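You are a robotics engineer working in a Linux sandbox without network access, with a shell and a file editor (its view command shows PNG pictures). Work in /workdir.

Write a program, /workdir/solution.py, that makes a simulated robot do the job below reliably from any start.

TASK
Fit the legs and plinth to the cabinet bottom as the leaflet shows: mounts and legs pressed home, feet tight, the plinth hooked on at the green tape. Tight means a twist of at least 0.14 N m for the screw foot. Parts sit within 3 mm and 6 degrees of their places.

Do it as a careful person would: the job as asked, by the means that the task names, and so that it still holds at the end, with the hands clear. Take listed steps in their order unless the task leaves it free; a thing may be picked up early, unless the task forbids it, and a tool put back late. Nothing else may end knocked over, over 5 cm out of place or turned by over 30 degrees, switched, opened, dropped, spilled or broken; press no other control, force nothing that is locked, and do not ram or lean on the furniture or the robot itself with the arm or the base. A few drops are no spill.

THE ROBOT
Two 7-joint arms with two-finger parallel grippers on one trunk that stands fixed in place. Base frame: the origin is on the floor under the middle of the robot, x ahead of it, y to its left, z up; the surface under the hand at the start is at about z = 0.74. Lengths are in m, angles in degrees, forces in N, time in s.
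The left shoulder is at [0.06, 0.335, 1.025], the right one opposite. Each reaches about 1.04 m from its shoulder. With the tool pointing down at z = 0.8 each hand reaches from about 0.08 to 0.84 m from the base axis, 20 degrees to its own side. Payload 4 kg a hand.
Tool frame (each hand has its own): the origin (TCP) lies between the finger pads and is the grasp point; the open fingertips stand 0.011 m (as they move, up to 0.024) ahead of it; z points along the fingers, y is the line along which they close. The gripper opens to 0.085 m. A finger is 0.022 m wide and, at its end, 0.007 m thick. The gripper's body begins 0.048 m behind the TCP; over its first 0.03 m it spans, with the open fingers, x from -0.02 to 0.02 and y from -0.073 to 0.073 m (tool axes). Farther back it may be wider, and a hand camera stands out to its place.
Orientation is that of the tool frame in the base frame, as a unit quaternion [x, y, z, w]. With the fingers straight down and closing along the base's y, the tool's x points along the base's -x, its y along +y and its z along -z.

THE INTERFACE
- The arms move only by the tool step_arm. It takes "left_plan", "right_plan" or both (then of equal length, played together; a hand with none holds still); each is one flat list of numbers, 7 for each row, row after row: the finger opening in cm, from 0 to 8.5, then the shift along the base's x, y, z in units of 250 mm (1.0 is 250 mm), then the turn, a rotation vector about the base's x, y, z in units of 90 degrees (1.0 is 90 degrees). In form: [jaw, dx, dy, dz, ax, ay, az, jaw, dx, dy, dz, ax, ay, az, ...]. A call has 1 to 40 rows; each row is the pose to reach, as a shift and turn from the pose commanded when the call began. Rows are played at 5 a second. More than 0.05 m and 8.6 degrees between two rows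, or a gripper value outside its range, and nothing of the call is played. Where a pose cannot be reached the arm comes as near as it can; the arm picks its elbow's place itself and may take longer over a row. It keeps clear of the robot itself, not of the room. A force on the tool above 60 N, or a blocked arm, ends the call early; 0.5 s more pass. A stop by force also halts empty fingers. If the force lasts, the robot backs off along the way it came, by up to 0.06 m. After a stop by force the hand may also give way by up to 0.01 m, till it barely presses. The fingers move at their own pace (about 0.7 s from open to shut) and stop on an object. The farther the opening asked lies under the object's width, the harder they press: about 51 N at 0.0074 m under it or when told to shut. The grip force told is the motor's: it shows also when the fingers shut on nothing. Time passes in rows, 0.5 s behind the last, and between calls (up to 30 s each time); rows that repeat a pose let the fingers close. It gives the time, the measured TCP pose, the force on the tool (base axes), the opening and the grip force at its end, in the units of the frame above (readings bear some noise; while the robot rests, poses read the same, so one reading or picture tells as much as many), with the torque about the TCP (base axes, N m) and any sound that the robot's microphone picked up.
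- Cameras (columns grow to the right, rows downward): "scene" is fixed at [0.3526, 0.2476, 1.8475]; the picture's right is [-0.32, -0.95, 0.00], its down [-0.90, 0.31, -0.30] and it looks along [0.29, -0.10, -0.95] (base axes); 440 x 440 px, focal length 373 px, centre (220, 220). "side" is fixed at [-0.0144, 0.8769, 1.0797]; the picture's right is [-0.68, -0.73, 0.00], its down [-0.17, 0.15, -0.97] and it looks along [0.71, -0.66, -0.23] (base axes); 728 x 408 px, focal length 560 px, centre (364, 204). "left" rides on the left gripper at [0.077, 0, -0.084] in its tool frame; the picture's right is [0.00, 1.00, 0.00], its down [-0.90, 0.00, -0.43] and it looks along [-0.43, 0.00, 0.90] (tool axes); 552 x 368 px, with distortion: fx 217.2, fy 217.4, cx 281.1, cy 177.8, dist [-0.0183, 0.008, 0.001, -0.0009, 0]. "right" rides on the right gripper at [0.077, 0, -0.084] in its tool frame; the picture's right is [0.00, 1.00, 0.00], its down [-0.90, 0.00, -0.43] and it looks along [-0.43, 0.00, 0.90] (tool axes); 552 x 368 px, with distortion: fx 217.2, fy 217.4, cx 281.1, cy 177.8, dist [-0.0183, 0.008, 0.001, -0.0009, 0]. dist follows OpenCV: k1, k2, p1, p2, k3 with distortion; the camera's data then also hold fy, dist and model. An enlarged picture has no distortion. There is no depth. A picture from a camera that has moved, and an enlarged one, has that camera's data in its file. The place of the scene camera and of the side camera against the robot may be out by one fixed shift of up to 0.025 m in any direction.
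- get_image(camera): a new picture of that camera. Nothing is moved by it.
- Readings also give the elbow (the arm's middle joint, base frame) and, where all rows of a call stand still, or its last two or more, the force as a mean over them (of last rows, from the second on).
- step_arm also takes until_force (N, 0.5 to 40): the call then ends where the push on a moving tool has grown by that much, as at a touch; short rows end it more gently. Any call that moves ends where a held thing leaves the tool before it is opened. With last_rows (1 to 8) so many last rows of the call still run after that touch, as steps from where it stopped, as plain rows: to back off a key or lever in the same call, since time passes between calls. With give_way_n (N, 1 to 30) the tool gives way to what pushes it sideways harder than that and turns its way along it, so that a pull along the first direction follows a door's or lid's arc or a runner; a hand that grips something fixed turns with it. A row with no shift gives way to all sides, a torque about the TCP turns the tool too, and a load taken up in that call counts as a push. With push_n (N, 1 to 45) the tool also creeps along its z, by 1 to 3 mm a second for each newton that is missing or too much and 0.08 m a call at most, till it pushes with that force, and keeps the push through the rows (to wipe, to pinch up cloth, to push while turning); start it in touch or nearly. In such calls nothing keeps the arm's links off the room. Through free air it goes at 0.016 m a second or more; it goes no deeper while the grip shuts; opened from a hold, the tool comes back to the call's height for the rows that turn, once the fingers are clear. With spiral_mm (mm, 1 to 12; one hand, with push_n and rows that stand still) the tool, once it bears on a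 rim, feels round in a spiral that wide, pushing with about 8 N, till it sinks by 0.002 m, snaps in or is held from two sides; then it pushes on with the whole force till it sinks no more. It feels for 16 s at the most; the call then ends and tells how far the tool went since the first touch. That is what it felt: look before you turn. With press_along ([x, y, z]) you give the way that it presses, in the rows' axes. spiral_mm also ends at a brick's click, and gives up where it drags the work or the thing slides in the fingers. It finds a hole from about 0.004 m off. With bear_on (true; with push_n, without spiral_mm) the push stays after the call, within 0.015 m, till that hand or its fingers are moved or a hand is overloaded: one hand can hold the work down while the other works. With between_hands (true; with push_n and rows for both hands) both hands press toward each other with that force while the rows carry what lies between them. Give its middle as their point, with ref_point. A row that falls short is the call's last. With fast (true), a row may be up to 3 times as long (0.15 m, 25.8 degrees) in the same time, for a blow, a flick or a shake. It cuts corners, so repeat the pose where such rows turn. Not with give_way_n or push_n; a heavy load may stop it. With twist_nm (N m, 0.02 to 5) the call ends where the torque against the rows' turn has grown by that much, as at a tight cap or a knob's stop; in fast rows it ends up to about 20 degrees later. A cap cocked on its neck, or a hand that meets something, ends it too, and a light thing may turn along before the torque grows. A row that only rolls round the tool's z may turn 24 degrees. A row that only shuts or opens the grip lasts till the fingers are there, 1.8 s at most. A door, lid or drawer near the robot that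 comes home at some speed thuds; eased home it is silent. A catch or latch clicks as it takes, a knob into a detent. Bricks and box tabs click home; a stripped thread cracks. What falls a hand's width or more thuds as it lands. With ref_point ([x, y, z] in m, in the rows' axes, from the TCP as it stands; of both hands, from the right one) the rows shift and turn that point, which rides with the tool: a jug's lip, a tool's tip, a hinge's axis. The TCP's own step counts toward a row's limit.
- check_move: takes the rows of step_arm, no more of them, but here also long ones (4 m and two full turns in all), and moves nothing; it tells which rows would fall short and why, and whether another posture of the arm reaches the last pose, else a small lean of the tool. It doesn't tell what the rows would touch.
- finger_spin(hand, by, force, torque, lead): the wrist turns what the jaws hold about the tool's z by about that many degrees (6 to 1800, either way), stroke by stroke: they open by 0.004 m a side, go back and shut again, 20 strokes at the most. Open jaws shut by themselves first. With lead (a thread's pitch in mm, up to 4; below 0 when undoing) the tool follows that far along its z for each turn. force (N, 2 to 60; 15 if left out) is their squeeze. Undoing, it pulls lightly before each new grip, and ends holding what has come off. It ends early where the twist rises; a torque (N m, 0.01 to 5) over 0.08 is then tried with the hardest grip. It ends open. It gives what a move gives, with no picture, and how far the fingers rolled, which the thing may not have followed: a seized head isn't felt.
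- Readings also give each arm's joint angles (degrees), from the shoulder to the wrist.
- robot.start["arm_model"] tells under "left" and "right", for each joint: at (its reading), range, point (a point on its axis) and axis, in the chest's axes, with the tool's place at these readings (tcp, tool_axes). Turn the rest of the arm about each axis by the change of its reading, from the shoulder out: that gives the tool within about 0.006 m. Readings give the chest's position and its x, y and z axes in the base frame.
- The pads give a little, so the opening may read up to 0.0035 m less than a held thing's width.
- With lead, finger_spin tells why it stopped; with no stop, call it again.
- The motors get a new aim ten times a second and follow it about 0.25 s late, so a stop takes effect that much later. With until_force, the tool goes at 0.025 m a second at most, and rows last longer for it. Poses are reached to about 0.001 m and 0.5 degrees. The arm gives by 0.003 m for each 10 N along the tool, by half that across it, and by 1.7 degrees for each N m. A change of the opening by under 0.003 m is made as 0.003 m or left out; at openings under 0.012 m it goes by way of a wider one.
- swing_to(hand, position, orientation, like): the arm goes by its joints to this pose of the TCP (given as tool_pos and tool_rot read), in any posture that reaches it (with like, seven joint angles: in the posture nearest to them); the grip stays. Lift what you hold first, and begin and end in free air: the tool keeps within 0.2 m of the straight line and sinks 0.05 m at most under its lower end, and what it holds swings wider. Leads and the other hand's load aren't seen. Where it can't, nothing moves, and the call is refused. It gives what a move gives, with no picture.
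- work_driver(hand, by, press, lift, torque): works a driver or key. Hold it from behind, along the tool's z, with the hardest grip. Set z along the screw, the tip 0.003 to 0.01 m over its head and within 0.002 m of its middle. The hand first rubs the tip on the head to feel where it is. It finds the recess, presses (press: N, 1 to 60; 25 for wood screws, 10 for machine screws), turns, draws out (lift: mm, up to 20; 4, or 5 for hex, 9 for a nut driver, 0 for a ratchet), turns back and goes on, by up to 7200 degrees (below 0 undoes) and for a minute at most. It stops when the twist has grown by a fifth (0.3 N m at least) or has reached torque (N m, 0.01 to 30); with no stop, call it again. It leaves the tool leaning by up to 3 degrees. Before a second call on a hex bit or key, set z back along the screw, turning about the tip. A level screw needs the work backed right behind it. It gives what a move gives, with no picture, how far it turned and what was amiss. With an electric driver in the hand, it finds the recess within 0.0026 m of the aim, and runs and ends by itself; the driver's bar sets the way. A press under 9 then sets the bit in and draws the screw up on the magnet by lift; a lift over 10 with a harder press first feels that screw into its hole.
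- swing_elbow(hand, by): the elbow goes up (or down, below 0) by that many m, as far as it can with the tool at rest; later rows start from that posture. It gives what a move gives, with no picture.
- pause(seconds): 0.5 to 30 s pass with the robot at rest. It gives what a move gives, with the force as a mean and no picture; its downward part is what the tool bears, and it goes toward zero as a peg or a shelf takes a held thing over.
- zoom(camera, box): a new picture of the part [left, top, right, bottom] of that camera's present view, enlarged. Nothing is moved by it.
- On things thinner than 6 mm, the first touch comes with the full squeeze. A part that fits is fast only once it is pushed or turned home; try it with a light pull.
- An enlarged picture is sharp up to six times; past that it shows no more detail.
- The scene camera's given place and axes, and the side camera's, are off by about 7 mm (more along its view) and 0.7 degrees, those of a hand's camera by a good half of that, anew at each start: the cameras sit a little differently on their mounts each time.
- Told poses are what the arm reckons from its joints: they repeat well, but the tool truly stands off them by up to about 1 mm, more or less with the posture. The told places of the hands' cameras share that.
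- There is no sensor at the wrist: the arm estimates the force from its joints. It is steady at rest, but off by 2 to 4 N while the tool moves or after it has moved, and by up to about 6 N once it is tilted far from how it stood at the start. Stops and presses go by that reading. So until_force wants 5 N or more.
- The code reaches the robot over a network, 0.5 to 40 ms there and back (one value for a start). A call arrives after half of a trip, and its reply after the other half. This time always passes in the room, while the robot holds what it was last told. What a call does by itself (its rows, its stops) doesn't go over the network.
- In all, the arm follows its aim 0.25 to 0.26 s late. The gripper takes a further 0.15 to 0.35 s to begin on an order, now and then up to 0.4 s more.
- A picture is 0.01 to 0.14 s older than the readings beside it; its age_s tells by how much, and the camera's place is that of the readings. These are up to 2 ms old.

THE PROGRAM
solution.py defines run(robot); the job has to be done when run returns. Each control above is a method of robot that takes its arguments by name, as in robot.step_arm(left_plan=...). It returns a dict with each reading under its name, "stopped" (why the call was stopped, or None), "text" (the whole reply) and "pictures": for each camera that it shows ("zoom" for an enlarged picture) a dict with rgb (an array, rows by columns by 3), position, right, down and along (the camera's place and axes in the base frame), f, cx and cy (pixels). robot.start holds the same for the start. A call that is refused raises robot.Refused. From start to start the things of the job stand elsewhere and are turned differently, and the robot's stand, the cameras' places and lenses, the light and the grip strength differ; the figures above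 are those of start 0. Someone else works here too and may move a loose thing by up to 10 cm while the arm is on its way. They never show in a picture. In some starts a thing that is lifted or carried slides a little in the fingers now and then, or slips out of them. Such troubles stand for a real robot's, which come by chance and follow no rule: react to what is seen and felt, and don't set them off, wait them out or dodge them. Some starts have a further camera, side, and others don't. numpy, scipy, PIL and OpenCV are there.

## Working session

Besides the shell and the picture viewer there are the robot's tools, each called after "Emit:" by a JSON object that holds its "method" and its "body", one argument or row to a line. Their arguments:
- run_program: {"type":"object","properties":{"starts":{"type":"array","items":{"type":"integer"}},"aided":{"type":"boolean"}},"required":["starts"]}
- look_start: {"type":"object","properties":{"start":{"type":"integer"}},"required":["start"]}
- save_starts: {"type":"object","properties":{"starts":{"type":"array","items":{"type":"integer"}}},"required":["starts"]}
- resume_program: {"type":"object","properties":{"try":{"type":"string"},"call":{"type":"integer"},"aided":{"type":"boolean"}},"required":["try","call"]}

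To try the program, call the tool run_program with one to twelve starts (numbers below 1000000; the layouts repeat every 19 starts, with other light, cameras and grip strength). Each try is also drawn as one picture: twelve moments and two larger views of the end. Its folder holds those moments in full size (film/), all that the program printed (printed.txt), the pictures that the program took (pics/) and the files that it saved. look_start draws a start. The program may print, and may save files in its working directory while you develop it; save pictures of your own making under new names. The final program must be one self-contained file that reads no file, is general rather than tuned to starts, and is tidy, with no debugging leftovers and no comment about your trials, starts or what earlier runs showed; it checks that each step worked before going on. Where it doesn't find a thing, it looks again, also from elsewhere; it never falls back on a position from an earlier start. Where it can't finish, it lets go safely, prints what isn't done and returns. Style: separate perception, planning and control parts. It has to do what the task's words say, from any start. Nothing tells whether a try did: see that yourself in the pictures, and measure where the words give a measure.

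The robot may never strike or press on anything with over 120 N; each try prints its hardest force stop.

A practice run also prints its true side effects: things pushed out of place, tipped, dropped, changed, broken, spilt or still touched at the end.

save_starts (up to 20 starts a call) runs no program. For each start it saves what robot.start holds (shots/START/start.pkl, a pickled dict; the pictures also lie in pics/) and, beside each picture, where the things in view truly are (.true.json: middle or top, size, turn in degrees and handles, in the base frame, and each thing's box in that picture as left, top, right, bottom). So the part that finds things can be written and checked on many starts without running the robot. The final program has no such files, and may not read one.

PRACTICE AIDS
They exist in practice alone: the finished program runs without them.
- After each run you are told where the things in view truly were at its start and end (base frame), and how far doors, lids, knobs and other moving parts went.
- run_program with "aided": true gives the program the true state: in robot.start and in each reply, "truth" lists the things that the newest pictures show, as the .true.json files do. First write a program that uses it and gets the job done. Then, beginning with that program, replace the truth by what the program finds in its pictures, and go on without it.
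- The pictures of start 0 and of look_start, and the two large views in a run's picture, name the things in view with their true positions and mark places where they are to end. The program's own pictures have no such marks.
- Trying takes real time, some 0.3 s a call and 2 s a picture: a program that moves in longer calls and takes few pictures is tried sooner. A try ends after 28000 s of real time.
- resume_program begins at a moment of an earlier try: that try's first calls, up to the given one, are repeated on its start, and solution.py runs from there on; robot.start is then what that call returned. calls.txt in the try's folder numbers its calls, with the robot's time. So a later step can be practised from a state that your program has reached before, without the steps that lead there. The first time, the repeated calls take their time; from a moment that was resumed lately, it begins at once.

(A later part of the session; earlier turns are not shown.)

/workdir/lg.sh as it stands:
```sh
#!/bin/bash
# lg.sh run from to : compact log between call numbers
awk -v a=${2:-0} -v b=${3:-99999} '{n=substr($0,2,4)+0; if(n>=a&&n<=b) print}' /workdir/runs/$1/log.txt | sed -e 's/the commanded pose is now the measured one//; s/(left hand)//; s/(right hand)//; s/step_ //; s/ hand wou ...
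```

Emit:
{"method": "run_program", "body": {
  "starts": [0,1,2,4,7,8,9,10,11,12,14,15],
  "aided": true
}}

```text
start 0: the program ran to its end; ended at 1476 s after 847 calls; force stops 0; side effects: none; picture: runs/018_start0/film.png
truly, at the start (base frame, m): cabinet bottom panel middle [0.64, 0.15, 0.749], turned -90.0 degrees; plinth clip middle [0.5, -0.183, 0.747], turned 33.0 degrees; plinth clip middle [0.61, -0.228, 0.747], turned 9.0 degrees; plinth board middle [0.695, -0.312, 0.808], turned -97.0 degrees; leg mount middle [0.51, 0.44, 0.764], turned -90.0 degrees; cabinet leg middle [0.509, 0.519, 0.8], turned -142.0 degrees; screw foot middle [0.449, 0.06, 0.756], turned 10.0 degrees; leg mount middle [0.596, 0.44, 0.764], turned -90.0 degrees; cabinet leg middle [0.571, 0.549, 0.756], turned -98.0 degrees; screw foot middle [0.615, -0.139, 0.756], turned -71.0 degrees; leg mount middle [0.682, 0.44, 0.764], turned -90.0 degrees; cabinet leg middle [0.652, 0.574, 0.756], turned 74.0 degrees; screw foot middle [0.714, -0.146, 0.756], turned 179.0 degrees; leg mount middle [0.823, 0.429, 0.76], turned -95.0 degrees; cabinet leg middle [0.807, 0.61, 0.756], turned 113.0 degrees; screw foot middle [0.835, -0.146, 0.756], turned -127.0 degrees
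truly, at the end (base frame, m): cabinet bottom panel middle [0.64, 0.15, 0.749], turned -91.0 degrees; plinth clip middle [0.723, -0.016, 0.793], turned -89.0 degrees; plinth clip middle [0.553, -0.014, 0.793], turned -92.0 degrees; plinth board middle [0.638, -0.049, 0.82], turned -90.0 degrees; leg mount middle [0.553, -0.004, 0.766], turned -120.0 degrees; cabinet leg middle [0.723, -0.006, 0.823], turned 16.0 degrees; screw foot middle [0.553, -0.004, 0.88], turned -81.0 degrees; leg mount middle [0.723, -0.006, 0.766], turned -121.0 degrees; cabinet leg middle [0.727, 0.304, 0.823], turned 103.0 degrees; screw foot middle [0.727, 0.304, 0.88], turned -28.0 degrees; leg mount middle [0.727, 0.304, 0.766], turned -45.0 degrees; cabinet leg middle [0.553, -0.004, 0.823], turned 46.0 degrees; screw foot middle [0.723, -0.006, 0.88], turned -168.0 degrees; leg mount middle [0.557, 0.306, 0.766], turned 153.0 degrees; cabinet leg middle [0.557, 0.306, 0.823], turned 74.0 degrees; screw foot middle [0.557, 0.306, 0.88], turned -128.0 degrees

start 1: the program ran to its end; ended at 1457 s after 842 calls; force stops 0; side effects: none; picture: runs/018_start1/film.png
truly, at the start (base frame, m): cabinet bottom panel middle [0.667, 0.307, 0.749], turned -94.0 degrees; plinth clip middle [0.873, 0.005, 0.747], turned -112.0 degrees; plinth clip middle [0.502, 0.008, 0.747], turned -148.0 degrees; plinth board middle [0.694, -0.117, 0.808], turned -90.0 degrees; leg mount middle [0.51, 0.59, 0.764], turned -90.0 degrees; cabinet leg middle [0.519, 0.804, 0.756], turned 95.0 degrees; screw foot middle [0.501, -0.084, 0.756], turned -15.0 degrees; leg mount middle [0.596, 0.59, 0.764], turned -90.0 degrees; cabinet leg middle [0.622, 0.677, 0.756], turned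 -57.0 degrees; screw foot middle [0.592, -0.043, 0.756], turned 76.0 degrees; leg mount middle [0.682, 0.59, 0.764], turned -90.0 degrees; cabinet leg middle [0.619, 0.785, 0.756], turned 113.0 degrees; screw foot middle [0.694, 0.009, 0.756], turned -95.0 degrees; leg mount middle [0.9, 0.671, 0.76], turned -125.0 degrees; cabinet leg middle [0.741, 0.699, 0.756], turned -158.0 degrees; screw foot middle [0.703, -0.214, 0.756], turned -100.0 degrees
truly, at the end (base frame, m): cabinet bottom panel middle [0.583, 0.331, 0.749], turned -72.0 degrees; plinth clip middle [0.554, 0.148, 0.793], turned -73.0 degrees; plinth clip middle [0.715, 0.202, 0.793], turned -71.0 degrees; plinth board middle [0.645, 0.143, 0.82], turned -71.0 degrees; leg mount middle [0.614, 0.505, 0.766], turned 63.0 degrees; cabinet leg middle [0.551, 0.157, 0.823], turned 22.0 degrees; screw foot middle [0.614, 0.505, 0.88], turned 110.0 degrees; leg mount middle [0.712, 0.211, 0.766], turned -87.0 degrees; cabinet leg middle [0.712, 0.211, 0.823], turned 109.0 degrees; screw foot middle [0.551, 0.157, 0.88], turned 139.0 degrees; leg mount middle [0.551, 0.157, 0.766], turned -176.0 degrees; cabinet leg middle [0.614, 0.505, 0.823], turned 167.0 degrees; screw foot middle [0.712, 0.211, 0.88], turned -73.0 degrees; leg mount middle [0.453, 0.451, 0.766], turned 165.0 degrees; cabinet leg middle [0.453, 0.451, 0.823], turned 79.0 degrees; screw foot middle [0.453, 0.451, 0.88], turned -112.0 degrees

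start 2: the program ran to its end; ended at 1569 s after 897 calls; force stops 1, the hardest at 60 N; side effects: none; picture: runs/018_start2/film.png
truly, at the start (base frame, m): cabinet bottom panel middle [0.652, 0.27, 0.749], turned -92.0 degrees; plinth clip middle [0.505, -0.099, 0.747], turned -176.0 degrees; plinth clip middle [0.652, -0.087, 0.747], turned 5.0 degrees; plinth board middle [0.71, -0.225, 0.808], turned -91.0 degrees; leg mount middle [0.51, 0.54, 0.764], turned -90.0 degrees; cabinet leg middle [0.507, 0.625, 0.756], turned -171.0 degrees; screw foot middle [0.451, 0.027, 0.756], turned 21.0 degrees; leg mount middle [0.596, 0.54, 0.764], turned -90.0 degrees; cabinet leg middle [0.55, 0.721, 0.756], turned -23.0 degrees; screw foot middle [0.547, -0.018, 0.756], turned -123.0 degrees; leg mount middle [0.682, 0.54, 0.764], turned -90.0 degrees; cabinet leg middle [0.675, 0.63, 0.8], turned 174.0 degrees; screw foot middle [0.693, -0.007, 0.756], turned -95.0 degrees; leg mount middle [0.796, 0.586, 0.76], turned -80.0 degrees; cabinet leg middle [0.75, 0.687, 0.756], turned -14.0 degrees; screw foot middle [0.738, -0.153, 0.756], turned 2.0 degrees
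truly, at the end (base frame, m): cabinet bottom panel middle [0.657, 0.279, 0.749], turned -92.0 degrees; plinth clip middle [0.738, 0.112, 0.793], turned -90.0 degrees; plinth clip middle [0.568, 0.116, 0.793], turned -91.0 degrees; plinth board middle [0.652, 0.079, 0.82], turned -91.0 degrees; leg mount middle [0.747, 0.431, 0.766], turned -167.0 degrees; cabinet leg middle [0.577, 0.436, 0.823], turned 89.0 degrees; screw foot middle [0.568, 0.126, 0.88], turned 97.0 degrees; leg mount middle [0.738, 0.122, 0.766], turned 11.0 degrees; cabinet leg middle [0.568, 0.126, 0.823], turned 59.0 degrees; screw foot middle [0.747, 0.431, 0.88], turned -69.0 degrees; leg mount middle [0.568, 0.126, 0.766], turned -59.0 degrees; cabinet leg middle [0.738, 0.122, 0.823], turned 152.0 degrees; screw foot middle [0.738, 0.122, 0.88], turned -79.0 degrees; leg mount middle [0.577, 0.436, 0.766], turned 124.0 degrees; cabinet leg middle [0.747, 0.431, 0.823], turned 89.0 degrees; screw foot middle [0.577, 0.436, 0.88], turned -58.0 degrees
[122] Trouble: something is in the fingers' way.

start 4: the program ran to its end; ended at 1441 s after 819 calls; force stops 0; side effects: none; picture: runs/018_start4/film.png
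truly, at the start (base frame, m): cabinet bottom panel middle [0.604, 0.159, 0.749], turned -84.0 degrees; plinth clip middle [0.531, -0.245, 0.747], turned -49.0 degrees; plinth clip middle [0.517, -0.404, 0.747], turned 1.0 degrees; plinth board middle [0.716, -0.305, 0.808], turned -91.0 degrees; leg mount middle [0.51, 0.44, 0.764], turned -90.0 degrees; cabinet leg middle [0.481, 0.586, 0.756], turned 104.0 degrees; screw foot middle [0.453, -0.142, 0.756], turned -157.0 degrees; leg mount middle [0.596, 0.44, 0.764], turned -90.0 degrees; cabinet leg middle [0.604, 0.584, 0.756], turned -103.0 degrees; screw foot middle [0.681, -0.226, 0.756], turned -135.0 degrees; leg mount middle [0.682, 0.44, 0.764], turned -90.0 degrees; cabinet leg middle [0.779, 0.643, 0.756], turned -20.0 degrees; screw foot middle [0.752, -0.133, 0.756], turned -28.0 degrees; leg mount middle [0.859, 0.471, 0.76], turned 147.0 degrees; cabinet leg middle [0.738, 0.541, 0.756], turned 143.0 degrees; screw foot middle [0.856, -0.156, 0.756], turned -93.0 degrees
truly, at the end (base frame, m): cabinet bottom panel middle [0.602, 0.162, 0.749], turned -85.0 degrees; plinth clip middle [0.533, -0.01, 0.793], turned -83.0 degrees; plinth clip middle [0.703, 0.005, 0.793], turned -83.0 degrees; plinth board middle [0.622, -0.037, 0.82], turned -85.0 degrees; leg mount middle [0.532, 0.0, 0.766], turned -128.0 degrees; cabinet leg middle [0.702, 0.016, 0.823], turned 79.0 degrees; screw foot middle [0.702, 0.016, 0.88], turned -135.0 degrees; leg mount middle [0.673, 0.324, 0.766], turned 140.0 degrees; cabinet leg middle [0.503, 0.308, 0.823], turned 67.0 degrees; screw foot middle [0.532, 0.0, 0.88], turned 125.0 degrees; leg mount middle [0.503, 0.308, 0.766], turned -99.0 degrees; cabinet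 leg middle [0.532, 0.0, 0.823], turned -55.0 degrees; screw foot middle [0.673, 0.324, 0.88], turned -22.0 degrees; leg mount middle [0.702, 0.016, 0.766], turned 77.0 degrees; cabinet leg middle [0.673, 0.324, 0.823], turned 94.0 degrees; screw foot middle [0.503, 0.308, 0.88], turned -12.0 degrees
[228] Trouble: the fingers did not find the part.
[287] Trouble: something is in the fingers' way.

start 7: the program ran to its end; ended at 1356 s after 773 calls; force stops 0; side effects: none; picture: runs/018_start7/film.png
truly, at the start (base frame, m): cabinet bottom panel middle [0.657, 0.163, 0.749], turned -88.0 degrees; plinth clip middle [0.612, -0.211, 0.747], turned 60.0 degrees; plinth clip middle [0.565, -0.122, 0.747], turned 33.0 degrees; plinth board middle [0.675, -0.289, 0.808], turned -92.0 degrees; leg mount middle [0.508, 0.432, 0.764], turned -90.0 degrees; cabinet leg middle [0.576, 0.629, 0.756], turned -129.0 degrees; screw foot middle [0.48, -0.16, 0.756], turned -97.0 degrees; leg mount middle [0.594, 0.432, 0.764], turned -90.0 degrees; cabinet leg middle [0.548, 0.499, 0.8], turned -98.0 degrees; screw foot middle [0.852, -0.167, 0.756], turned 23.0 degrees; leg mount middle [0.685, 0.484, 0.76], turned 122.0 degrees; cabinet leg middle [0.677, 0.602, 0.756], turned -76.0 degrees; screw foot middle [0.713, -0.14, 0.756], turned -102.0 degrees; leg mount middle [0.871, 0.43, 0.76], turned 1.0 degrees; cabinet leg middle [0.844, 0.556, 0.756], turned -130.0 degrees; screw foot middle [0.613, -0.395, 0.756], turned 105.0 degrees
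truly, at the end (base frame, m): cabinet bottom panel middle [0.657, 0.164, 0.749], turned -89.0 degrees; plinth clip middle [0.577, -0.003, 0.793], turned -87.0 degrees; plinth clip middle [0.746, 0.001, 0.793], turned -88.0 degrees; plinth board middle [0.662, -0.035, 0.82], turned -88.0 degrees; leg mount middle [0.576, 0.007, 0.766], turned -165.0 degrees; cabinet leg middle [0.576, 0.007, 0.823], turned 58.0 degrees; screw foot middle [0.738, 0.321, 0.88], turned -51.0 degrees; leg mount middle [0.738, 0.321, 0.766], turned -15.0 degrees; cabinet leg middle [0.746, 0.011, 0.823], turned -54.0 degrees; screw foot middle [0.746, 0.011, 0.88], turned 41.0 degrees; leg mount middle [0.746, 0.011, 0.766], turned 19.0 degrees; cabinet leg middle [0.738, 0.321, 0.823], turned 104.0 degrees; screw foot middle [0.568, 0.317, 0.88], turned 169.0 degrees; leg mount middle [0.568, 0.317, 0.766], turned -117.0 degrees; cabinet leg middle [0.568, 0.317, 0.823], turned 61.0 degrees; screw foot middle [0.576, 0.007, 0.88], turned 62.0 degrees

start 8: the program ran to its end; ended at 707 s after 486 calls; force stops 0; side effects: none; picture: runs/018_start8/film.png
truly, at the start (base frame, m): cabinet bottom panel middle [0.652, 0.237, 0.749], turned -89.0 degrees; plinth clip middle [0.56, -0.115, 0.747], turned 0.0 degrees; plinth clip middle [0.627, -0.316, 0.747], turned 66.0 degrees; plinth board middle [0.634, -0.203, 0.808], turned -92.0 degrees; leg mount middle [0.501, 0.524, 0.764], turned -86.0 degrees; cabinet leg middle [0.596, 0.711, 0.756], turned -134.0 degrees; screw foot middle [0.473, -0.098, 0.756], turned 49.0 degrees; leg mount middle [0.587, 0.53, 0.764], turned -86.0 degrees; cabinet leg middle [0.641, 0.696, 0.756], turned -145.0 degrees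; screw foot middle [0.442, 0.001, 0.756], turned 98.0 degrees; leg mount middle [0.673, 0.536, 0.764], turned -86.0 degrees; cabinet leg middle [0.724, 0.653, 0.756], turned 44.0 degrees; screw foot middle [0.628, -0.043, 0.756], turned -100.0 degrees; leg mount middle [0.836, 0.624, 0.76], turned 30.0 degrees; cabinet leg middle [0.805, 0.742, 0.756], turned -30.0 degrees; screw foot middle [0.717, -0.05, 0.756], turned 18.0 degrees
truly, at the end (base frame, m): cabinet bottom panel middle [0.652, 0.238, 0.749], turned -89.0 degrees; plinth clip middle [0.74, 0.075, 0.793], turned -89.0 degrees; plinth clip middle [0.586, 0.175, 0.777], turned -24.0 degrees; plinth board middle [0.634, -0.203, 0.808], turned -92.0 degrees; leg mount middle [0.734, 0.394, 0.766], turned -87.0 degrees; cabinet leg middle [0.564, 0.391, 0.823], turned 72.0 degrees; screw foot middle [0.473, -0.098, 0.756], turned 49.0 degrees; leg mount middle [0.74, 0.084, 0.766], turned 21.0 degrees; cabinet leg middle [0.57, 0.081, 0.823], turned 80.0 degrees; screw foot middle [0.442, 0.001, 0.756], turned 98.0 degrees; leg mount middle [0.57, 0.081, 0.766], turned -84.0 degrees; cabinet leg middle [0.734, 0.394, 0.823], turned 95.0 degrees; screw foot middle [0.628, -0.043, 0.756], turned -100.0 degrees; leg mount middle [0.564, 0.391, 0.766], turned -104.0 degrees; cabinet leg middle [0.74, 0.084, 0.823], turned -117.0 degrees; screw foot middle [0.717, -0.05, 0.756], turned 18.0 degrees
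[433] Trouble: the clip slipped out of the fingers.
[460] Trouble: the clip is not seen on its place.
[470] Trouble: there is no way to take the clip to its place.
[475] Trouble: there is no way to take the clip to its place.
[480] Trouble: there is no way to take the clip to its place.
[485] Trouble: there is no way to take the clip to its place.
[485] Not done: clip at the near hole at the tape; foot at the far hole at the tape; foot at the far hole away from the tape; foot at the near hole at the tape; foot at the near hole away from the tape; plinth

start 9: the program ran to its end; ended at 1552 s after 899 calls; force stops 0; side effects: none; picture: runs/018_start9/film.png
truly, at the start (base frame, m): cabinet bottom panel middle [0.671, 0.173, 0.749], turned -91.0 degrees; plinth clip middle [0.483, -0.034, 0.747], turned -90.0 degrees; plinth clip middle [0.716, -0.217, 0.747], turned 35.0 degrees; plinth board middle [0.642, -0.338, 0.808], turned -113.0 degrees; leg mount middle [0.51, 0.44, 0.764], turned -90.0 degrees; cabinet leg middle [0.491, 0.559, 0.756], turned 63.0 degrees; screw foot middle [0.596, -0.115, 0.756], turned 91.0 degrees; leg mount middle [0.596, 0.44, 0.764], turned -90.0 degrees; cabinet leg middle [0.55, 0.616, 0.756], turned -96.0 degrees; screw foot middle [0.495, -0.133, 0.756], turned 58.0 degrees; leg mount middle [0.682, 0.44, 0.764], turned -90.0 degrees; cabinet leg middle [0.763, 0.645, 0.756], turned -145.0 degrees; screw foot middle [0.697, -0.123, 0.756], turned -69.0 degrees; leg mount middle [0.768, 0.44, 0.764], turned -90.0 degrees; cabinet leg middle [0.686, 0.515, 0.756], turned 10.0 degrees; screw foot middle [0.873, -0.128, 0.756], turned -137.0 degrees
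truly, at the end (base frame, m): cabinet bottom panel middle [0.663, 0.176, 0.749], turned -95.0 degrees; plinth clip middle [0.734, 0.005, 0.793], turned -94.0 degrees; plinth clip middle [0.565, 0.018, 0.793], turned -93.0 degrees; plinth board middle [0.648, -0.023, 0.82], turned -95.0 degrees; leg mount middle [0.565, 0.029, 0.766], turned -80.0 degrees; cabinet leg middle [0.76, 0.324, 0.823], turned 100.0 degrees; screw foot middle [0.565, 0.029, 0.88], turned 110.0 degrees; leg mount middle [0.735, 0.015, 0.766], turned -125.0 degrees; cabinet leg middle [0.735, 0.015, 0.823], turned 138.0 degrees; screw foot middle [0.76, 0.324, 0.88], turned 99.0 degrees; leg mount middle [0.76, 0.324, 0.766], turned -94.0 degrees; cabinet leg middle [0.59, 0.338, 0.823], turned 92.0 degrees; screw foot middle [0.59, 0.338, 0.88], turned -147.0 degrees; leg mount middle [0.59, 0.338, 0.766], turned 173.0 degrees; cabinet leg middle [0.565, 0.029, 0.823], turned 46.0 degrees; screw foot middle [0.735, 0.015, 0.88], turned -128.0 degrees
[319] Trouble: the leg is not where it was.
[570] Trouble: something is in the fingers' way.
[651] Trouble: the foot does not get tight.

start 10: the program ran to its end; ended at 1626 s after 961 calls; force stops 0; side effects: none; picture: runs/018_start10/film.png
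truly, at the start (base frame, m): cabinet bottom panel middle [0.655, 0.113, 0.749], turned -89.0 degrees; plinth clip middle [0.669, -0.173, 0.747], turned -113.0 degrees; plinth clip middle [0.707, -0.271, 0.747], turned 7.0 degrees; plinth board middle [0.64, -0.339, 0.808], turned -90.0 degrees; leg mount middle [0.474, 0.399, 0.76], turned -84.0 degrees; cabinet leg middle [0.53, 0.515, 0.756], turned -45.0 degrees; screw foot middle [0.475, -0.102, 0.756], turned -92.0 degrees; leg mount middle [0.619, 0.391, 0.764], turned -91.0 degrees; cabinet leg middle [0.612, 0.509, 0.756], turned 150.0 degrees; screw foot middle [0.557, -0.168, 0.756], turned -110.0 degrees; leg mount middle [0.705, 0.389, 0.764], turned -91.0 degrees; cabinet leg middle [0.714, 0.524, 0.756], turned 160.0 degrees; screw foot middle [0.713, -0.441, 0.756], turned -29.0 degrees; leg mount middle [0.791, 0.387, 0.764], turned -91.0 degrees; cabinet leg middle [0.874, 0.53, 0.756], turned -36.0 degrees; screw foot middle [0.845, -0.212, 0.756], turned -175.0 degrees
truly, at the end (base frame, m): cabinet bottom panel middle [0.656, 0.113, 0.749], turned -89.0 degrees; plinth clip middle [0.743, -0.05, 0.793], turned -89.0 degrees; plinth clip middle [0.573, -0.053, 0.793], turned -89.0 degrees; plinth board middle [0.658, -0.087, 0.82], turned -90.0 degrees; leg mount middle [0.743, -0.041, 0.766], turned 21.0 degrees; cabinet leg middle [0.743, -0.041, 0.823], turned -49.0 degrees; screw foot middle [0.739, 0.269, 0.88], turned -45.0 degrees; leg mount middle [0.569, 0.267, 0.766], turned 108.0 degrees; cabinet leg middle [0.739, 0.269, 0.823], turned 152.0 degrees; screw foot middle [0.573, -0.043, 0.88], turned -80.0 degrees; leg mount middle [0.739, 0.269, 0.766], turned 149.0 degrees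; cabinet leg middle [0.573, -0.043, 0.823], turned 60.0 degrees; screw foot middle [0.743, -0.041, 0.88], turned -89.0 degrees; leg mount middle [0.573, -0.043, 0.766], turned -122.0 degrees; cabinet leg middle [0.569, 0.267, 0.823], turned 49.0 degrees; screw foot middle [0.569, 0.267, 0.88], turned 59.0 degrees
[129] Trouble: the mount slipped out of the fingers.
[156] Trouble: the mount is not seen on its place.
[240] Trouble: the leg slipped out of the fingers.
[270] Trouble: the leg is not seen on its place.
[806] Trouble: the foot slipped out of the fingers.

start 11: the program ran to its end; ended at 1430 s after 803 calls; force stops 0; side effects: none; picture: runs/018_start11/film.png
truly, at the start (base frame, m): cabinet bottom panel middle [0.62, 0.214, 0.749], turned -92.0 degrees; plinth clip middle [0.591, -0.341, 0.747], turned -145.0 degrees; plinth clip middle [0.716, -0.182, 0.747], turned -9.0 degrees; plinth board middle [0.635, -0.245, 0.808], turned -92.0 degrees; leg mount middle [0.51, 0.49, 0.764], turned -90.0 degrees; cabinet leg middle [0.554, 0.577, 0.756], turned -160.0 degrees; screw foot middle [0.484, -0.088, 0.756], turned -93.0 degrees; leg mount middle [0.596, 0.49, 0.764], turned -90.0 degrees; cabinet leg middle [0.576, 0.698, 0.756], turned -15.0 degrees; screw foot middle [0.57, -0.081, 0.756], turned -111.0 degrees; leg mount middle [0.682, 0.49, 0.764], turned -90.0 degrees; cabinet leg middle [0.709, 0.615, 0.756], turned -103.0 degrees; screw foot middle [0.693, -0.095, 0.756], turned -87.0 degrees; leg mount middle [0.813, 0.531, 0.76], turned -162.0 degrees; cabinet leg middle [0.846, 0.623, 0.756], turned 118.0 degrees; screw foot middle [0.835, -0.184, 0.756], turned -82.0 degrees
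truly, at the end (base frame, m): cabinet bottom panel middle [0.621, 0.219, 0.749], turned -91.0 degrees; plinth clip middle [0.701, 0.052, 0.793], turned -92.0 degrees; plinth clip middle [0.532, 0.056, 0.793], turned -91.0 degrees; plinth board middle [0.616, 0.02, 0.82], turned -92.0 degrees; leg mount middle [0.709, 0.372, 0.766], turned -136.0 degrees; cabinet leg middle [0.709, 0.372, 0.823], turned 103.0 degrees; screw foot middle [0.702, 0.062, 0.88], turned -15.0 degrees; leg mount middle [0.532, 0.066, 0.766], turned 146.0 degrees; cabinet leg middle [0.702, 0.062, 0.823], turned 98.0 degrees; screw foot middle [0.709, 0.372, 0.88], turned 106.0 degrees; leg mount middle [0.702, 0.062, 0.766], turned -106.0 degrees; cabinet leg middle [0.532, 0.066, 0.823], turned 44.0 degrees; screw foot middle [0.532, 0.066, 0.88], turned 167.0 degrees; leg mount middle [0.539, 0.376, 0.766], turned 71.0 degrees; cabinet leg middle [0.539, 0.376, 0.823], turned 101.0 degrees; screw foot middle [0.539, 0.376, 0.88], turned 37.0 degrees

start 12: the program ran to its end; ended at 1521 s after 878 calls; force stops 0; side effects: none; picture: runs/018_start12/film.png
truly, at the start (base frame, m): cabinet bottom panel middle [0.654, 0.154, 0.749], turned -92.0 degrees; plinth clip middle [0.462, -0.026, 0.747], turned -55.0 degrees; plinth clip middle [0.652, -0.157, 0.747], turned 175.0 degrees; plinth board middle [0.641, -0.298, 0.808], turned -84.0 degrees; leg mount middle [0.489, 0.438, 0.76], turned 104.0 degrees; cabinet leg middle [0.449, 0.523, 0.756], turned 47.0 degrees; screw foot middle [0.509, -0.121, 0.756], turned -109.0 degrees; leg mount middle [0.61, 0.508, 0.76], turned 6.0 degrees; cabinet leg middle [0.566, 0.615, 0.756], turned 30.0 degrees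; screw foot middle [0.543, -0.207, 0.756], turned -81.0 degrees; leg mount middle [0.713, 0.424, 0.764], turned -91.0 degrees; cabinet leg middle [0.669, 0.633, 0.756], turned 78.0 degrees; screw foot middle [0.729, -0.134, 0.756], turned -87.0 degrees; leg mount middle [0.799, 0.423, 0.764], turned -91.0 degrees; cabinet leg middle [0.846, 0.563, 0.756], turned 163.0 degrees; screw foot middle [0.824, -0.213, 0.756], turned 26.0 degrees
truly, at the end (base frame, m): cabinet bottom panel middle [0.594, 0.112, 0.749], turned -68.0 degrees; plinth clip middle [0.734, -0.009, 0.793], turned -69.0 degrees; plinth clip middle [0.577, -0.073, 0.793], turned -70.0 degrees; plinth board middle [0.668, -0.073, 0.82], turned -68.0 degrees; leg mount middle [0.614, 0.287, 0.766], turned -134.0 degrees; cabinet leg middle [0.614, 0.287, 0.823], turned 134.0 degrees; screw foot middle [0.731, 0.0, 0.88], turned -68.0 degrees; leg mount middle [0.731, 0.0, 0.766], turned -19.0 degrees; cabinet leg middle [0.574, -0.064, 0.823], turned -28.0 degrees; screw foot middle [0.614, 0.287, 0.88], turned -29.0 degrees; leg mount middle [0.574, -0.064, 0.766], turned -23.0 degrees; cabinet leg middle [0.456, 0.223, 0.823], turned 69.0 degrees; screw foot middle [0.574, -0.064, 0.88], turned -70.0 degrees; leg mount middle [0.456, 0.223, 0.766], turned -158.0 degrees; cabinet leg middle [0.731, 0.0, 0.823], turned 47.0 degrees; screw foot middle [0.456, 0.223, 0.88], turned 61.0 degrees
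[204] Trouble: the leg slipped out of the fingers.
[238] Trouble: the leg is not seen on its place.
[394] Trouble: the leg slipped out of the fingers.

start 14: the program ran to its end; ended at 804 s after 561 calls; force stops 0; side effects: none; picture: runs/018_start14/film.png
truly, at the start (base frame, m): cabinet bottom panel middle [0.655, 0.105, 0.749], turned -89.0 degrees; plinth clip middle [0.643, -0.268, 0.747], turned 41.0 degrees; plinth clip middle [0.903, -0.215, 0.747], turned -123.0 degrees; plinth board middle [0.64, -0.339, 0.808], turned -90.0 degrees; leg mount middle [0.459, 0.406, 0.76], turned 104.0 degrees; cabinet leg middle [0.493, 0.602, 0.756], turned 148.0 degrees; screw foot middle [0.451, -0.031, 0.756], turned -57.0 degrees; leg mount middle [0.596, 0.39, 0.764], turned -90.0 degrees; cabinet leg middle [0.579, 0.473, 0.756], turned 158.0 degrees; screw foot middle [0.592, -0.464, 0.756], turned -91.0 degrees; leg mount middle [0.695, 0.478, 0.76], turned 26.0 degrees; cabinet leg middle [0.637, 0.607, 0.756], turned -174.0 degrees; screw foot middle [0.691, -0.178, 0.756], turned 151.0 degrees; leg mount middle [0.805, 0.448, 0.76], turned 131.0 degrees; cabinet leg middle [0.829, 0.582, 0.756], turned -67.0 degrees; screw foot middle [0.503, -0.185, 0.756], turned -148.0 degrees
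truly, at the end (base frame, m): cabinet bottom panel middle [0.659, 0.106, 0.749], turned -89.0 degrees; plinth clip middle [0.747, -0.057, 0.793], turned -88.0 degrees; plinth clip middle [0.903, -0.215, 0.747], turned -123.0 degrees; plinth board middle [0.64, -0.339, 0.808], turned -90.0 degrees; leg mount middle [0.746, -0.048, 0.766], turned 95.0 degrees; cabinet leg middle [0.746, -0.048, 0.823], turned 91.0 degrees; screw foot middle [0.451, -0.031, 0.756], turned -57.0 degrees; leg mount middle [0.572, 0.26, 0.766], turned 7.0 degrees; cabinet leg middle [0.576, -0.05, 0.823], turned 91.0 degrees; screw foot middle [0.592, -0.464, 0.756], turned -91.0 degrees; leg mount middle [0.742, 0.262, 0.766], turned -34.0 degrees; cabinet leg middle [0.742, 0.262, 0.823], turned 108.0 degrees; screw foot middle [0.691, -0.178, 0.756], turned 151.0 degrees; leg mount middle [0.576, -0.05, 0.766], turned 57.0 degrees; cabinet leg middle [0.572, 0.26, 0.823], turned 80.0 degrees; screw foot middle [0.503, -0.185, 0.756], turned -148.0 degrees
[127] Trouble: the mount slipped out of the fingers.
[154] Trouble: the mount is not seen on its place.
[170] Trouble: the mount is not where it was.
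[290] Trouble: the leg slipped out of the fingers.
[317] Trouble: the leg is not seen on its place.
[377] Trouble: the leg slipped out of the fingers.
[441] Trouble: the leg slipped out of the fingers.
[535] Trouble: there is no way to take the clip to its place.
[540] Trouble: there is no way to take the clip to its place.
[545] Trouble: there is no way to take the clip to its place.
[550] Trouble: there is no way to take the clip to its place.
[555] Trouble: there is no way to take the clip to its place.
[560] Trouble: there is no way to take the clip to its place.
[560] Not done: clip at the near hole at the tape; foot at the far hole at the tape; foot at the far hole away from the tape; foot at the near hole at the tape; foot at the near hole away from the tape; plinth

start 15: the program ran to its end; ended at 1479 s after 821 calls; force stops 0; side effects: none; picture: runs/018_start15/film.png
truly, at the start (base frame, m): cabinet bottom panel middle [0.598, 0.103, 0.749], turned -88.0 degrees; plinth clip middle [0.615, -0.256, 0.747], turned 16.0 degrees; plinth clip middle [0.483, -0.383, 0.747], turned -85.0 degrees; plinth board middle [0.669, -0.328, 0.808], turned -94.0 degrees; leg mount middle [0.495, 0.391, 0.764], turned -91.0 degrees; cabinet leg middle [0.537, 0.559, 0.756], turned 34.0 degrees; screw foot middle [0.487, -0.277, 0.756], turned -105.0 degrees; leg mount middle [0.581, 0.39, 0.764], turned -91.0 degrees; cabinet leg middle [0.583, 0.47, 0.756], turned -177.0 degrees; screw foot middle [0.462, -0.193, 0.756], turned 178.0 degrees; leg mount middle [0.667, 0.389, 0.764], turned -91.0 degrees; cabinet leg middle [0.714, 0.483, 0.756], turned 113.0 degrees; screw foot middle [0.614, -0.175, 0.756], turned -168.0 degrees;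 leg mount middle [0.846, 0.39, 0.76], turned -65.0 degrees; cabinet leg middle [0.903, 0.5, 0.756], turned -147.0 degrees; screw foot middle [0.754, -0.228, 0.756], turned 14.0 degrees
truly, at the end (base frame, m): cabinet bottom panel middle [0.6, 0.102, 0.749], turned -88.0 degrees; plinth clip middle [0.521, -0.066, 0.793], turned -88.0 degrees; plinth clip middle [0.691, -0.059, 0.793], turned -88.0 degrees; plinth board middle [0.608, -0.096, 0.82], turned -88.0 degrees; leg mount middle [0.68, 0.26, 0.766], turned -14.0 degrees; cabinet leg middle [0.68, 0.26, 0.823], turned -79.0 degrees; screw foot middle [0.521, -0.056, 0.88], turned 123.0 degrees; leg mount middle [0.691, -0.05, 0.766], turned 15.0 degrees; cabinet leg middle [0.521, -0.056, 0.823], turned 47.0 degrees; screw foot middle [0.68, 0.26, 0.88], turned -165.0 degrees; leg mount middle [0.521, -0.056, 0.766], turned 169.0 degrees; cabinet leg middle [0.691, -0.05, 0.823], turned 92.0 degrees; screw foot middle [0.691, -0.05, 0.88], turned -167.0 degrees; leg mount middle [0.51, 0.254, 0.766], turned 178.0 degrees; cabinet leg middle [0.51, 0.254, 0.823], turned 63.0 degrees; screw foot middle [0.51, 0.254, 0.88], turned 69.0 degrees
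```

```bash
cd /workdir; for s in 0 1 2 4 7 9 10 11 12 15; do echo "## $s"; grep "FINAL \(clip\|plinth\)" runs/018_start$s/log.txt | cut -c15- | sed 's/tilt 0.0.0//; s/  */ /g' | tr '\n' ';'; echo; awk '/twisted/{l=$0} /===|END/{if(l)print l; l=""}' runs/018_start$s/log.txt | cut -c15- | sed 's/ *twisted//; s/True//' | tr '\n' ';'; echo; done
```

```text
## 0
FINAL clip 1 err [-0.1 0.1 -0.1] yaw -90.7/-89.0;FINAL clip 0 err [-0.1 0.3 -0.1] yaw -90.7/-92.0;FINAL plinth 0 err [-0.5 -0.7 0.5] yaw -90.7/-90.0;
 0.4 of -2  true -0 total 1085 z 0.88; 0.3 of -0  true 0 total 1080 z 0.88; 0.3 of 0  true -0 total 1078 z 0.88; 0.4 of 1  true 0 total 1079 z 0.88;
## 1
FINAL clip 1 err [ 0.8 -0.4 -0.1] yaw -71.5/-71.0;FINAL clip 0 err [ 0.6 -0.2 -0.1] yaw -71.5/-73.0;FINAL plinth 0 err [ 1.2 -1.5 0.5] yaw -71.5/-71.0;
 3.2 of 11  true 3 total 1074 z 0.88; 1.0 of 1  true 1 total 1080 z 0.88; 6.6 of 26  true 7 total 1062 z 0.88; 0.4 of 0  true 0 total 1080 z 0.88;
## 2
FINAL clip 1 err [-0.7 -0.2 -0.1] yaw -91.6/-90.0;FINAL clip 0 err [-0.7 0.7 -0.1] yaw -91.6/-91.0;FINAL plinth 0 err [-0.7 0.3 0.5] yaw -91.6/-91.0;
 4.9 of 29  true 5 total 1077 z 0.88; 5.6 of 18  true 5 total 1068 z 0.88; 5.3 of 5  true 5 total 1079 z 0.88; 7.6 of 8  true 7 total 1077 z 0.88;
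## 4
FINAL clip 1 err [-0.9 0.9 -0.1] yaw -84.6/-83.0;FINAL clip 0 err [-0.2 -0. -0.1] yaw -84.6/-83.0;FINAL plinth 0 err [-1.3 0.1 0.5] yaw -84.6/-85.0;
 0.8 of 0  true 1 total 1079 z 0.88; 0.4 of -0  true 1 total 1082 z 0.88; 2.8 of 3  true 3 total 1081 z 0.88; 6.3 of 6  true 6 total 1079 z 0.88;
## 7
FINAL clip 0 err [-0.8 0.1 -0.1] yaw -88.6/-87.0;FINAL clip 1 err [ 0.1 0.4 -0.1] yaw -88.6/-88.0;FINAL plinth 0 err [ 0. -0.7 0.5] yaw -88.6/-88.0;
 0.6 of -1  true 0 total 1082 z 0.88; 0.4 of 0  true -0 total 1081 z 0.88; 0.6 of -0  true -0 total 1079 z 0.88; 0.3 of 0  true 1 total 1082 z 0.88;
## 9
FINAL clip 1 err [ 0.4 -0.1 -0.1] yaw -94.6/-94.0;FINAL clip 0 err [-0.1 0.6 -0.1] yaw -94.6/-93.0;FINAL plinth 0 err [-1.2 -0.1 0.5] yaw -94.6/-95.0;
 3.8 of 3  true 3 total 1080 z 0.88; 17.2 of -20 False true 17 total 1062 z 0.88; 3.6 of -4  true 3 total 16 z 0.88; 2.1 of 11  true 2 total 1070 z 0.88; 0.3 of -0  true 0 total 1081 z 0.88;
## 10
FINAL clip 0 err [ 0.1 0.1 -0.1] yaw -89.3/-89.0;FINAL clip 1 err [ 0.1 -0.7 -0.1] yaw -89.3/-89.0;FINAL plinth 0 err [0.5 0.3 0.5] yaw -89.3/-90.0;
 5.8 of 6  true 5 total 1077 z 0.88; 4.4 of 5  true 5 total 1080 z 0.88; 8.2 of 8  true 9 total 1081 z 0.88; 4.2 of 15  true 4 total 1070 z 0.88;
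## 11
FINAL clip 0 err [ 0.3 0.2 -0.1] yaw -91.3/-91.0;FINAL clip 1 err [ 1.2 0.3 -0.1] yaw -91.3/-92.0;FINAL plinth 0 err [ 0.4 -0.7 0.5] yaw -91.3/-92.0;
 6.6 of 57  true 7 total 1029 z 0.88; 6.1 of 14  true 7 total 1072 z 0.88; 0.2 of 0  true -1 total 1077 z 0.88; 0.6 of -0  true 0 total 1081 z 0.88;
## 12
FINAL clip 1 err [ 1. 0.6 -0.1] yaw -67.8/-69.0;FINAL clip 0 err [ 0.7 0.3 -0.1] yaw -67.8/-70.0;FINAL plinth 0 err [1.6 0.1 0.5] yaw -67.8/-68.0;
 3.3 of 34  true 4 total 1078 z 0.88; 1.6 of 3  true 1 total 1079 z 0.88; 1.5 of 11  true 2 total 1071 z 0.88; 0.5 of -1  true 1 total 1081 z 0.88;
## 15
FINAL clip 1 err [-0.2 -0.7 -0.1] yaw -88.0/-88.0;FINAL clip 0 err [-0.1 0.3 -0.1] yaw -88.0/-88.0;FINAL plinth 0 err [-0.9 -1.6 0.5] yaw -88.0/-88.0;
 4.8 of 5  true 5 total 1081 z 0.88; 0.3 of 0  true 0 total 1080 z 0.88; 5.1 of 6  true 5 total 1079 z 0.88; 5.4 of 14  true 5 total 1071 z 0.88;
```

```bash
cd /workdir && W=200 ./lg.sh 018_start8 405 490; echo; W=200 ./lg.sh 018_start14 100 175
```

```text
[ 407 609.2] refind clip sup 1.20 moved [-1.6 -1.7 0.8] err [-0.1 -0.8 -0.7] tilt 0.0/0 yaw 66.4/66.0
[ 415 621.9] held clip shift [ 0.1 -0.5 0.2] turn [0. 0. 0.3] err [-0.6 -0.6 -0.6] tilt 0.3/0 yaw 44.7/45.0 | before err [-0.4 -1.1 -0.4] tilt 0.3/0 yaw 44.9/45.0
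[ 417 626.0] r {'until_force': 6} [578.7 233.4 784.3] F [-1.5, 0.0, 1.3] M [-0.04, -0.08, -0.16] w 0.0402 | in row 9 : the force on the tool changed by as much as was asked; the commanded pose now lie
[ 419 628.8] plan clip [581.9 236.1 763.5] L cost 2.0 lean 45 w 0.0408 final True cpu 0.1
[ 427 645.0] refind clip sup 1.20 moved [ 1.7 -0.5 1.2] err [ 1.5 -0.5 -0.3] tilt 0.0/0 yaw 44.8/45.0
[ 433 652.9] l {} [576.6 213.9 941. ] F [1.5, -2.0, 1.1] M [0.26, 0.09, 0.08] w 0.0312 | in row 7 : the held thing left the tool; | heard: thud 
[ 433 652.9] !! Trouble: the clip slipped out of the fingers.
[ 435 656.7] === clip 0 attempt 1
[ 448 672.7] sight 0 True [-1.8 -0.1 0. ] panel err [-1.9 -0.5 -1.3] yaw 1.18/1.0
[ 449 672.7] seated clip None
[ 453 676.9] sight 0 True [ 0.6 0.3 -0. ] panel err [-1.3 -0.2 -1.3] yaw 1.18/1.0
[ 454 676.9] seated clip None
[ 459 682.8] sight 0 True [-0.4 0.3 -0. ] panel err [-1.7 0.1 -1.3] yaw 1.18/1.0
[ 460 682.8] seated clip None
[ 460 682.8] !! Trouble: the clip is not seen on its place.
[ 462 686.5] === clip 0 attempt 2
[ 470 694.6] survey panel err [-0.1 -0.4 -1.3] yaw 1.18/1.0 loose p c f f f f missing [0, 0, 0, 0, 0] leaflet True rack True
[ 470 694.6] !! Trouble: there is no way to take the clip to its place.
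[ 470 694.6] === clip 0 attempt 3
[ 475 694.6] survey panel err [-0.2 -0.4 -1.3] yaw 1.17/1.0 loose p c f f f f missing [0, 0, 0, 0, 0] leaflet True rack True
[ 475 694.6] !! Trouble: there is no way to take the clip to its place.
[ 475 694.6] === clip 0 attempt 4
[ 480 694.6] survey panel err [-0.1 -0.4 -1.3] yaw 1.17/1.0 loose p c f f f f missing [0, 0, 0, 0, 0] leaflet True rack True
[ 480 694.6] !! Trouble: there is no way to take the clip to its place.
[ 480 694.6] === clip 0 attempt 5
[ 485 694.6] survey panel err [-0.2 -0.4 -1.3] yaw 1.17/1.0 loose p c f f f f missing [0, 0, 0, 0, 0] leaflet True rack True
[ 485 694.6] !! Trouble: there is no way to take the clip to its place.
[ 485 694.6] !! Not done: clip at the near hole at the tape; foot at the far hole at the tape; foot at the far hole away from the tape; foot at the near hole at the tape; foot at the near hole away fr
[ 485 694.6] END
[ 486 694.6] FINAL panel [652. 238. 758.] 1.09
[ 486 694.6] FINAL mount 1 err [-0.1 0.6 -0.2] tilt 0.0/0 yaw 0.0/21.0
[ 486 694.6] FINAL mount 3 err [ 0. 0.6 -0.2] tilt 0.0/0 yaw 0.0/-87.0
[ 486 694.6] FINAL mount 0 err [-0. 0.4 -0.2] tilt 0.0/0 yaw 0.0/-84.0
[ 486 694.6] FINAL mount 2 err [ 0.1 0.4 -0.2] tilt 0.0/0 yaw 0.0/-104.0
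[ 486 694.6] FINAL leg 1 err [-0.1 0.6 0. ] tilt 0.0/0 yaw 0.0/-117.0
[ 486 694.6] FINAL leg 3 err [0. 0.6 0. ] tilt 0.0/0 yaw 0.0/95.0
[ 486 694.6] FINAL leg 0 err [-0. 0.4 0. ] tilt 0.0/0 yaw 0.0/80.0
[ 486 694.6] FINAL leg 2 err [0.1 0.4 0. ] tilt 0.0/0 yaw 0.0/72.0
[ 486 694.6] FINAL clip 1 err [ 0.1 -0.2 -0.1] tilt 0.0/0 yaw -88.9/-89.0

[ 100 149.2] held mount shift [ 0.8 -0.3 -1. ] turn [-0. -0. 0.] err [ 0.1 -0.7 1.3] tilt 0.2/0 yaw 118.4/-33.0 | before err [-0.6 -0.1 0.3] tilt 0.2/0 yaw 120.9/-33.0
[ 101 149.2] sight 3 True [-0. -0.2 0. ] panel err [-0.2 -0.7 -0.2] yaw 1.61/2.0
[ 104 155.7] l {'push_n': 45} [737.4 261.1 785.8] F [-21.0, 2.5, 44.7] M [0.07, 0.05, 0.36] w 0.0405 | | heard: snap 
[ 108 161.3] === mount 0 attempt 0
[ 116 167.4] survey panel err [-0.1 -0.5 -0.2] yaw 1.59/2.0 loose p c c f f f m m l f l l l missing [0, 0, 0, 0, 0] leaflet True rack True
[ 116 167.4] plan mount [596.6 390.8 759.2] L cost 0.5 lean 0 w 0.041 final True cpu 0.2
[ 121 178.8] refind mount sup 1.20 moved [-1.1 -0.8 4.9] err [-0.4 -0. 0.1] tilt 0.0/0 yaw 178.5/-90.0
[ 127 188.5] l {} [623.6 151.1 825.7] F [-0.6, 0.4, -0.1] M [0.07, -0.15, 0.07] w 0.0292 | in row 9 : the held thing left the tool; | 
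[ 127 188.5] !! Trouble: the mount slipped out of the fingers.
[ 129 192.5] === mount 0 attempt 1
[ 142 206.9] sight 0 False [0. 0. 0.] panel err [-0.1 -0.5 -0.2] yaw 1.59/2.0
[ 143 206.9] seated mount None
[ 147 211.0] sight 0 False [0. 0. 0.] panel err [-0.1 -0.5 -0.2] yaw 1.59/2.0
[ 148 211.0] seated mount None
[ 153 218.0] sight 0 False [0. 0. 0.] panel err [-0.1 -0.5 -0.2] yaw 1.59/2.0
[ 154 218.0] seated mount None
[ 154 218.0] !! Trouble: the mount is not seen on its place.
[ 156 221.4] === mount 0 attempt 2
[ 164 226.8] survey panel err [-0.1 -0.5 -0.2] yaw 1.59/2.0 loose p c c f f f m m l l f l l missing [0, 0, 0, 0, 0] leaflet True rack True
[ 164 226.8] plan mount [676.7 77.6 777.5] R cost 0.6 lean 17 w 0.041 final True cpu 0.3
[ 170 243.3] refind mount None
[ 170 243.3] !! Trouble: the mount is not where it was.
[ 172 247.1] === mount 0 attempt 3
```

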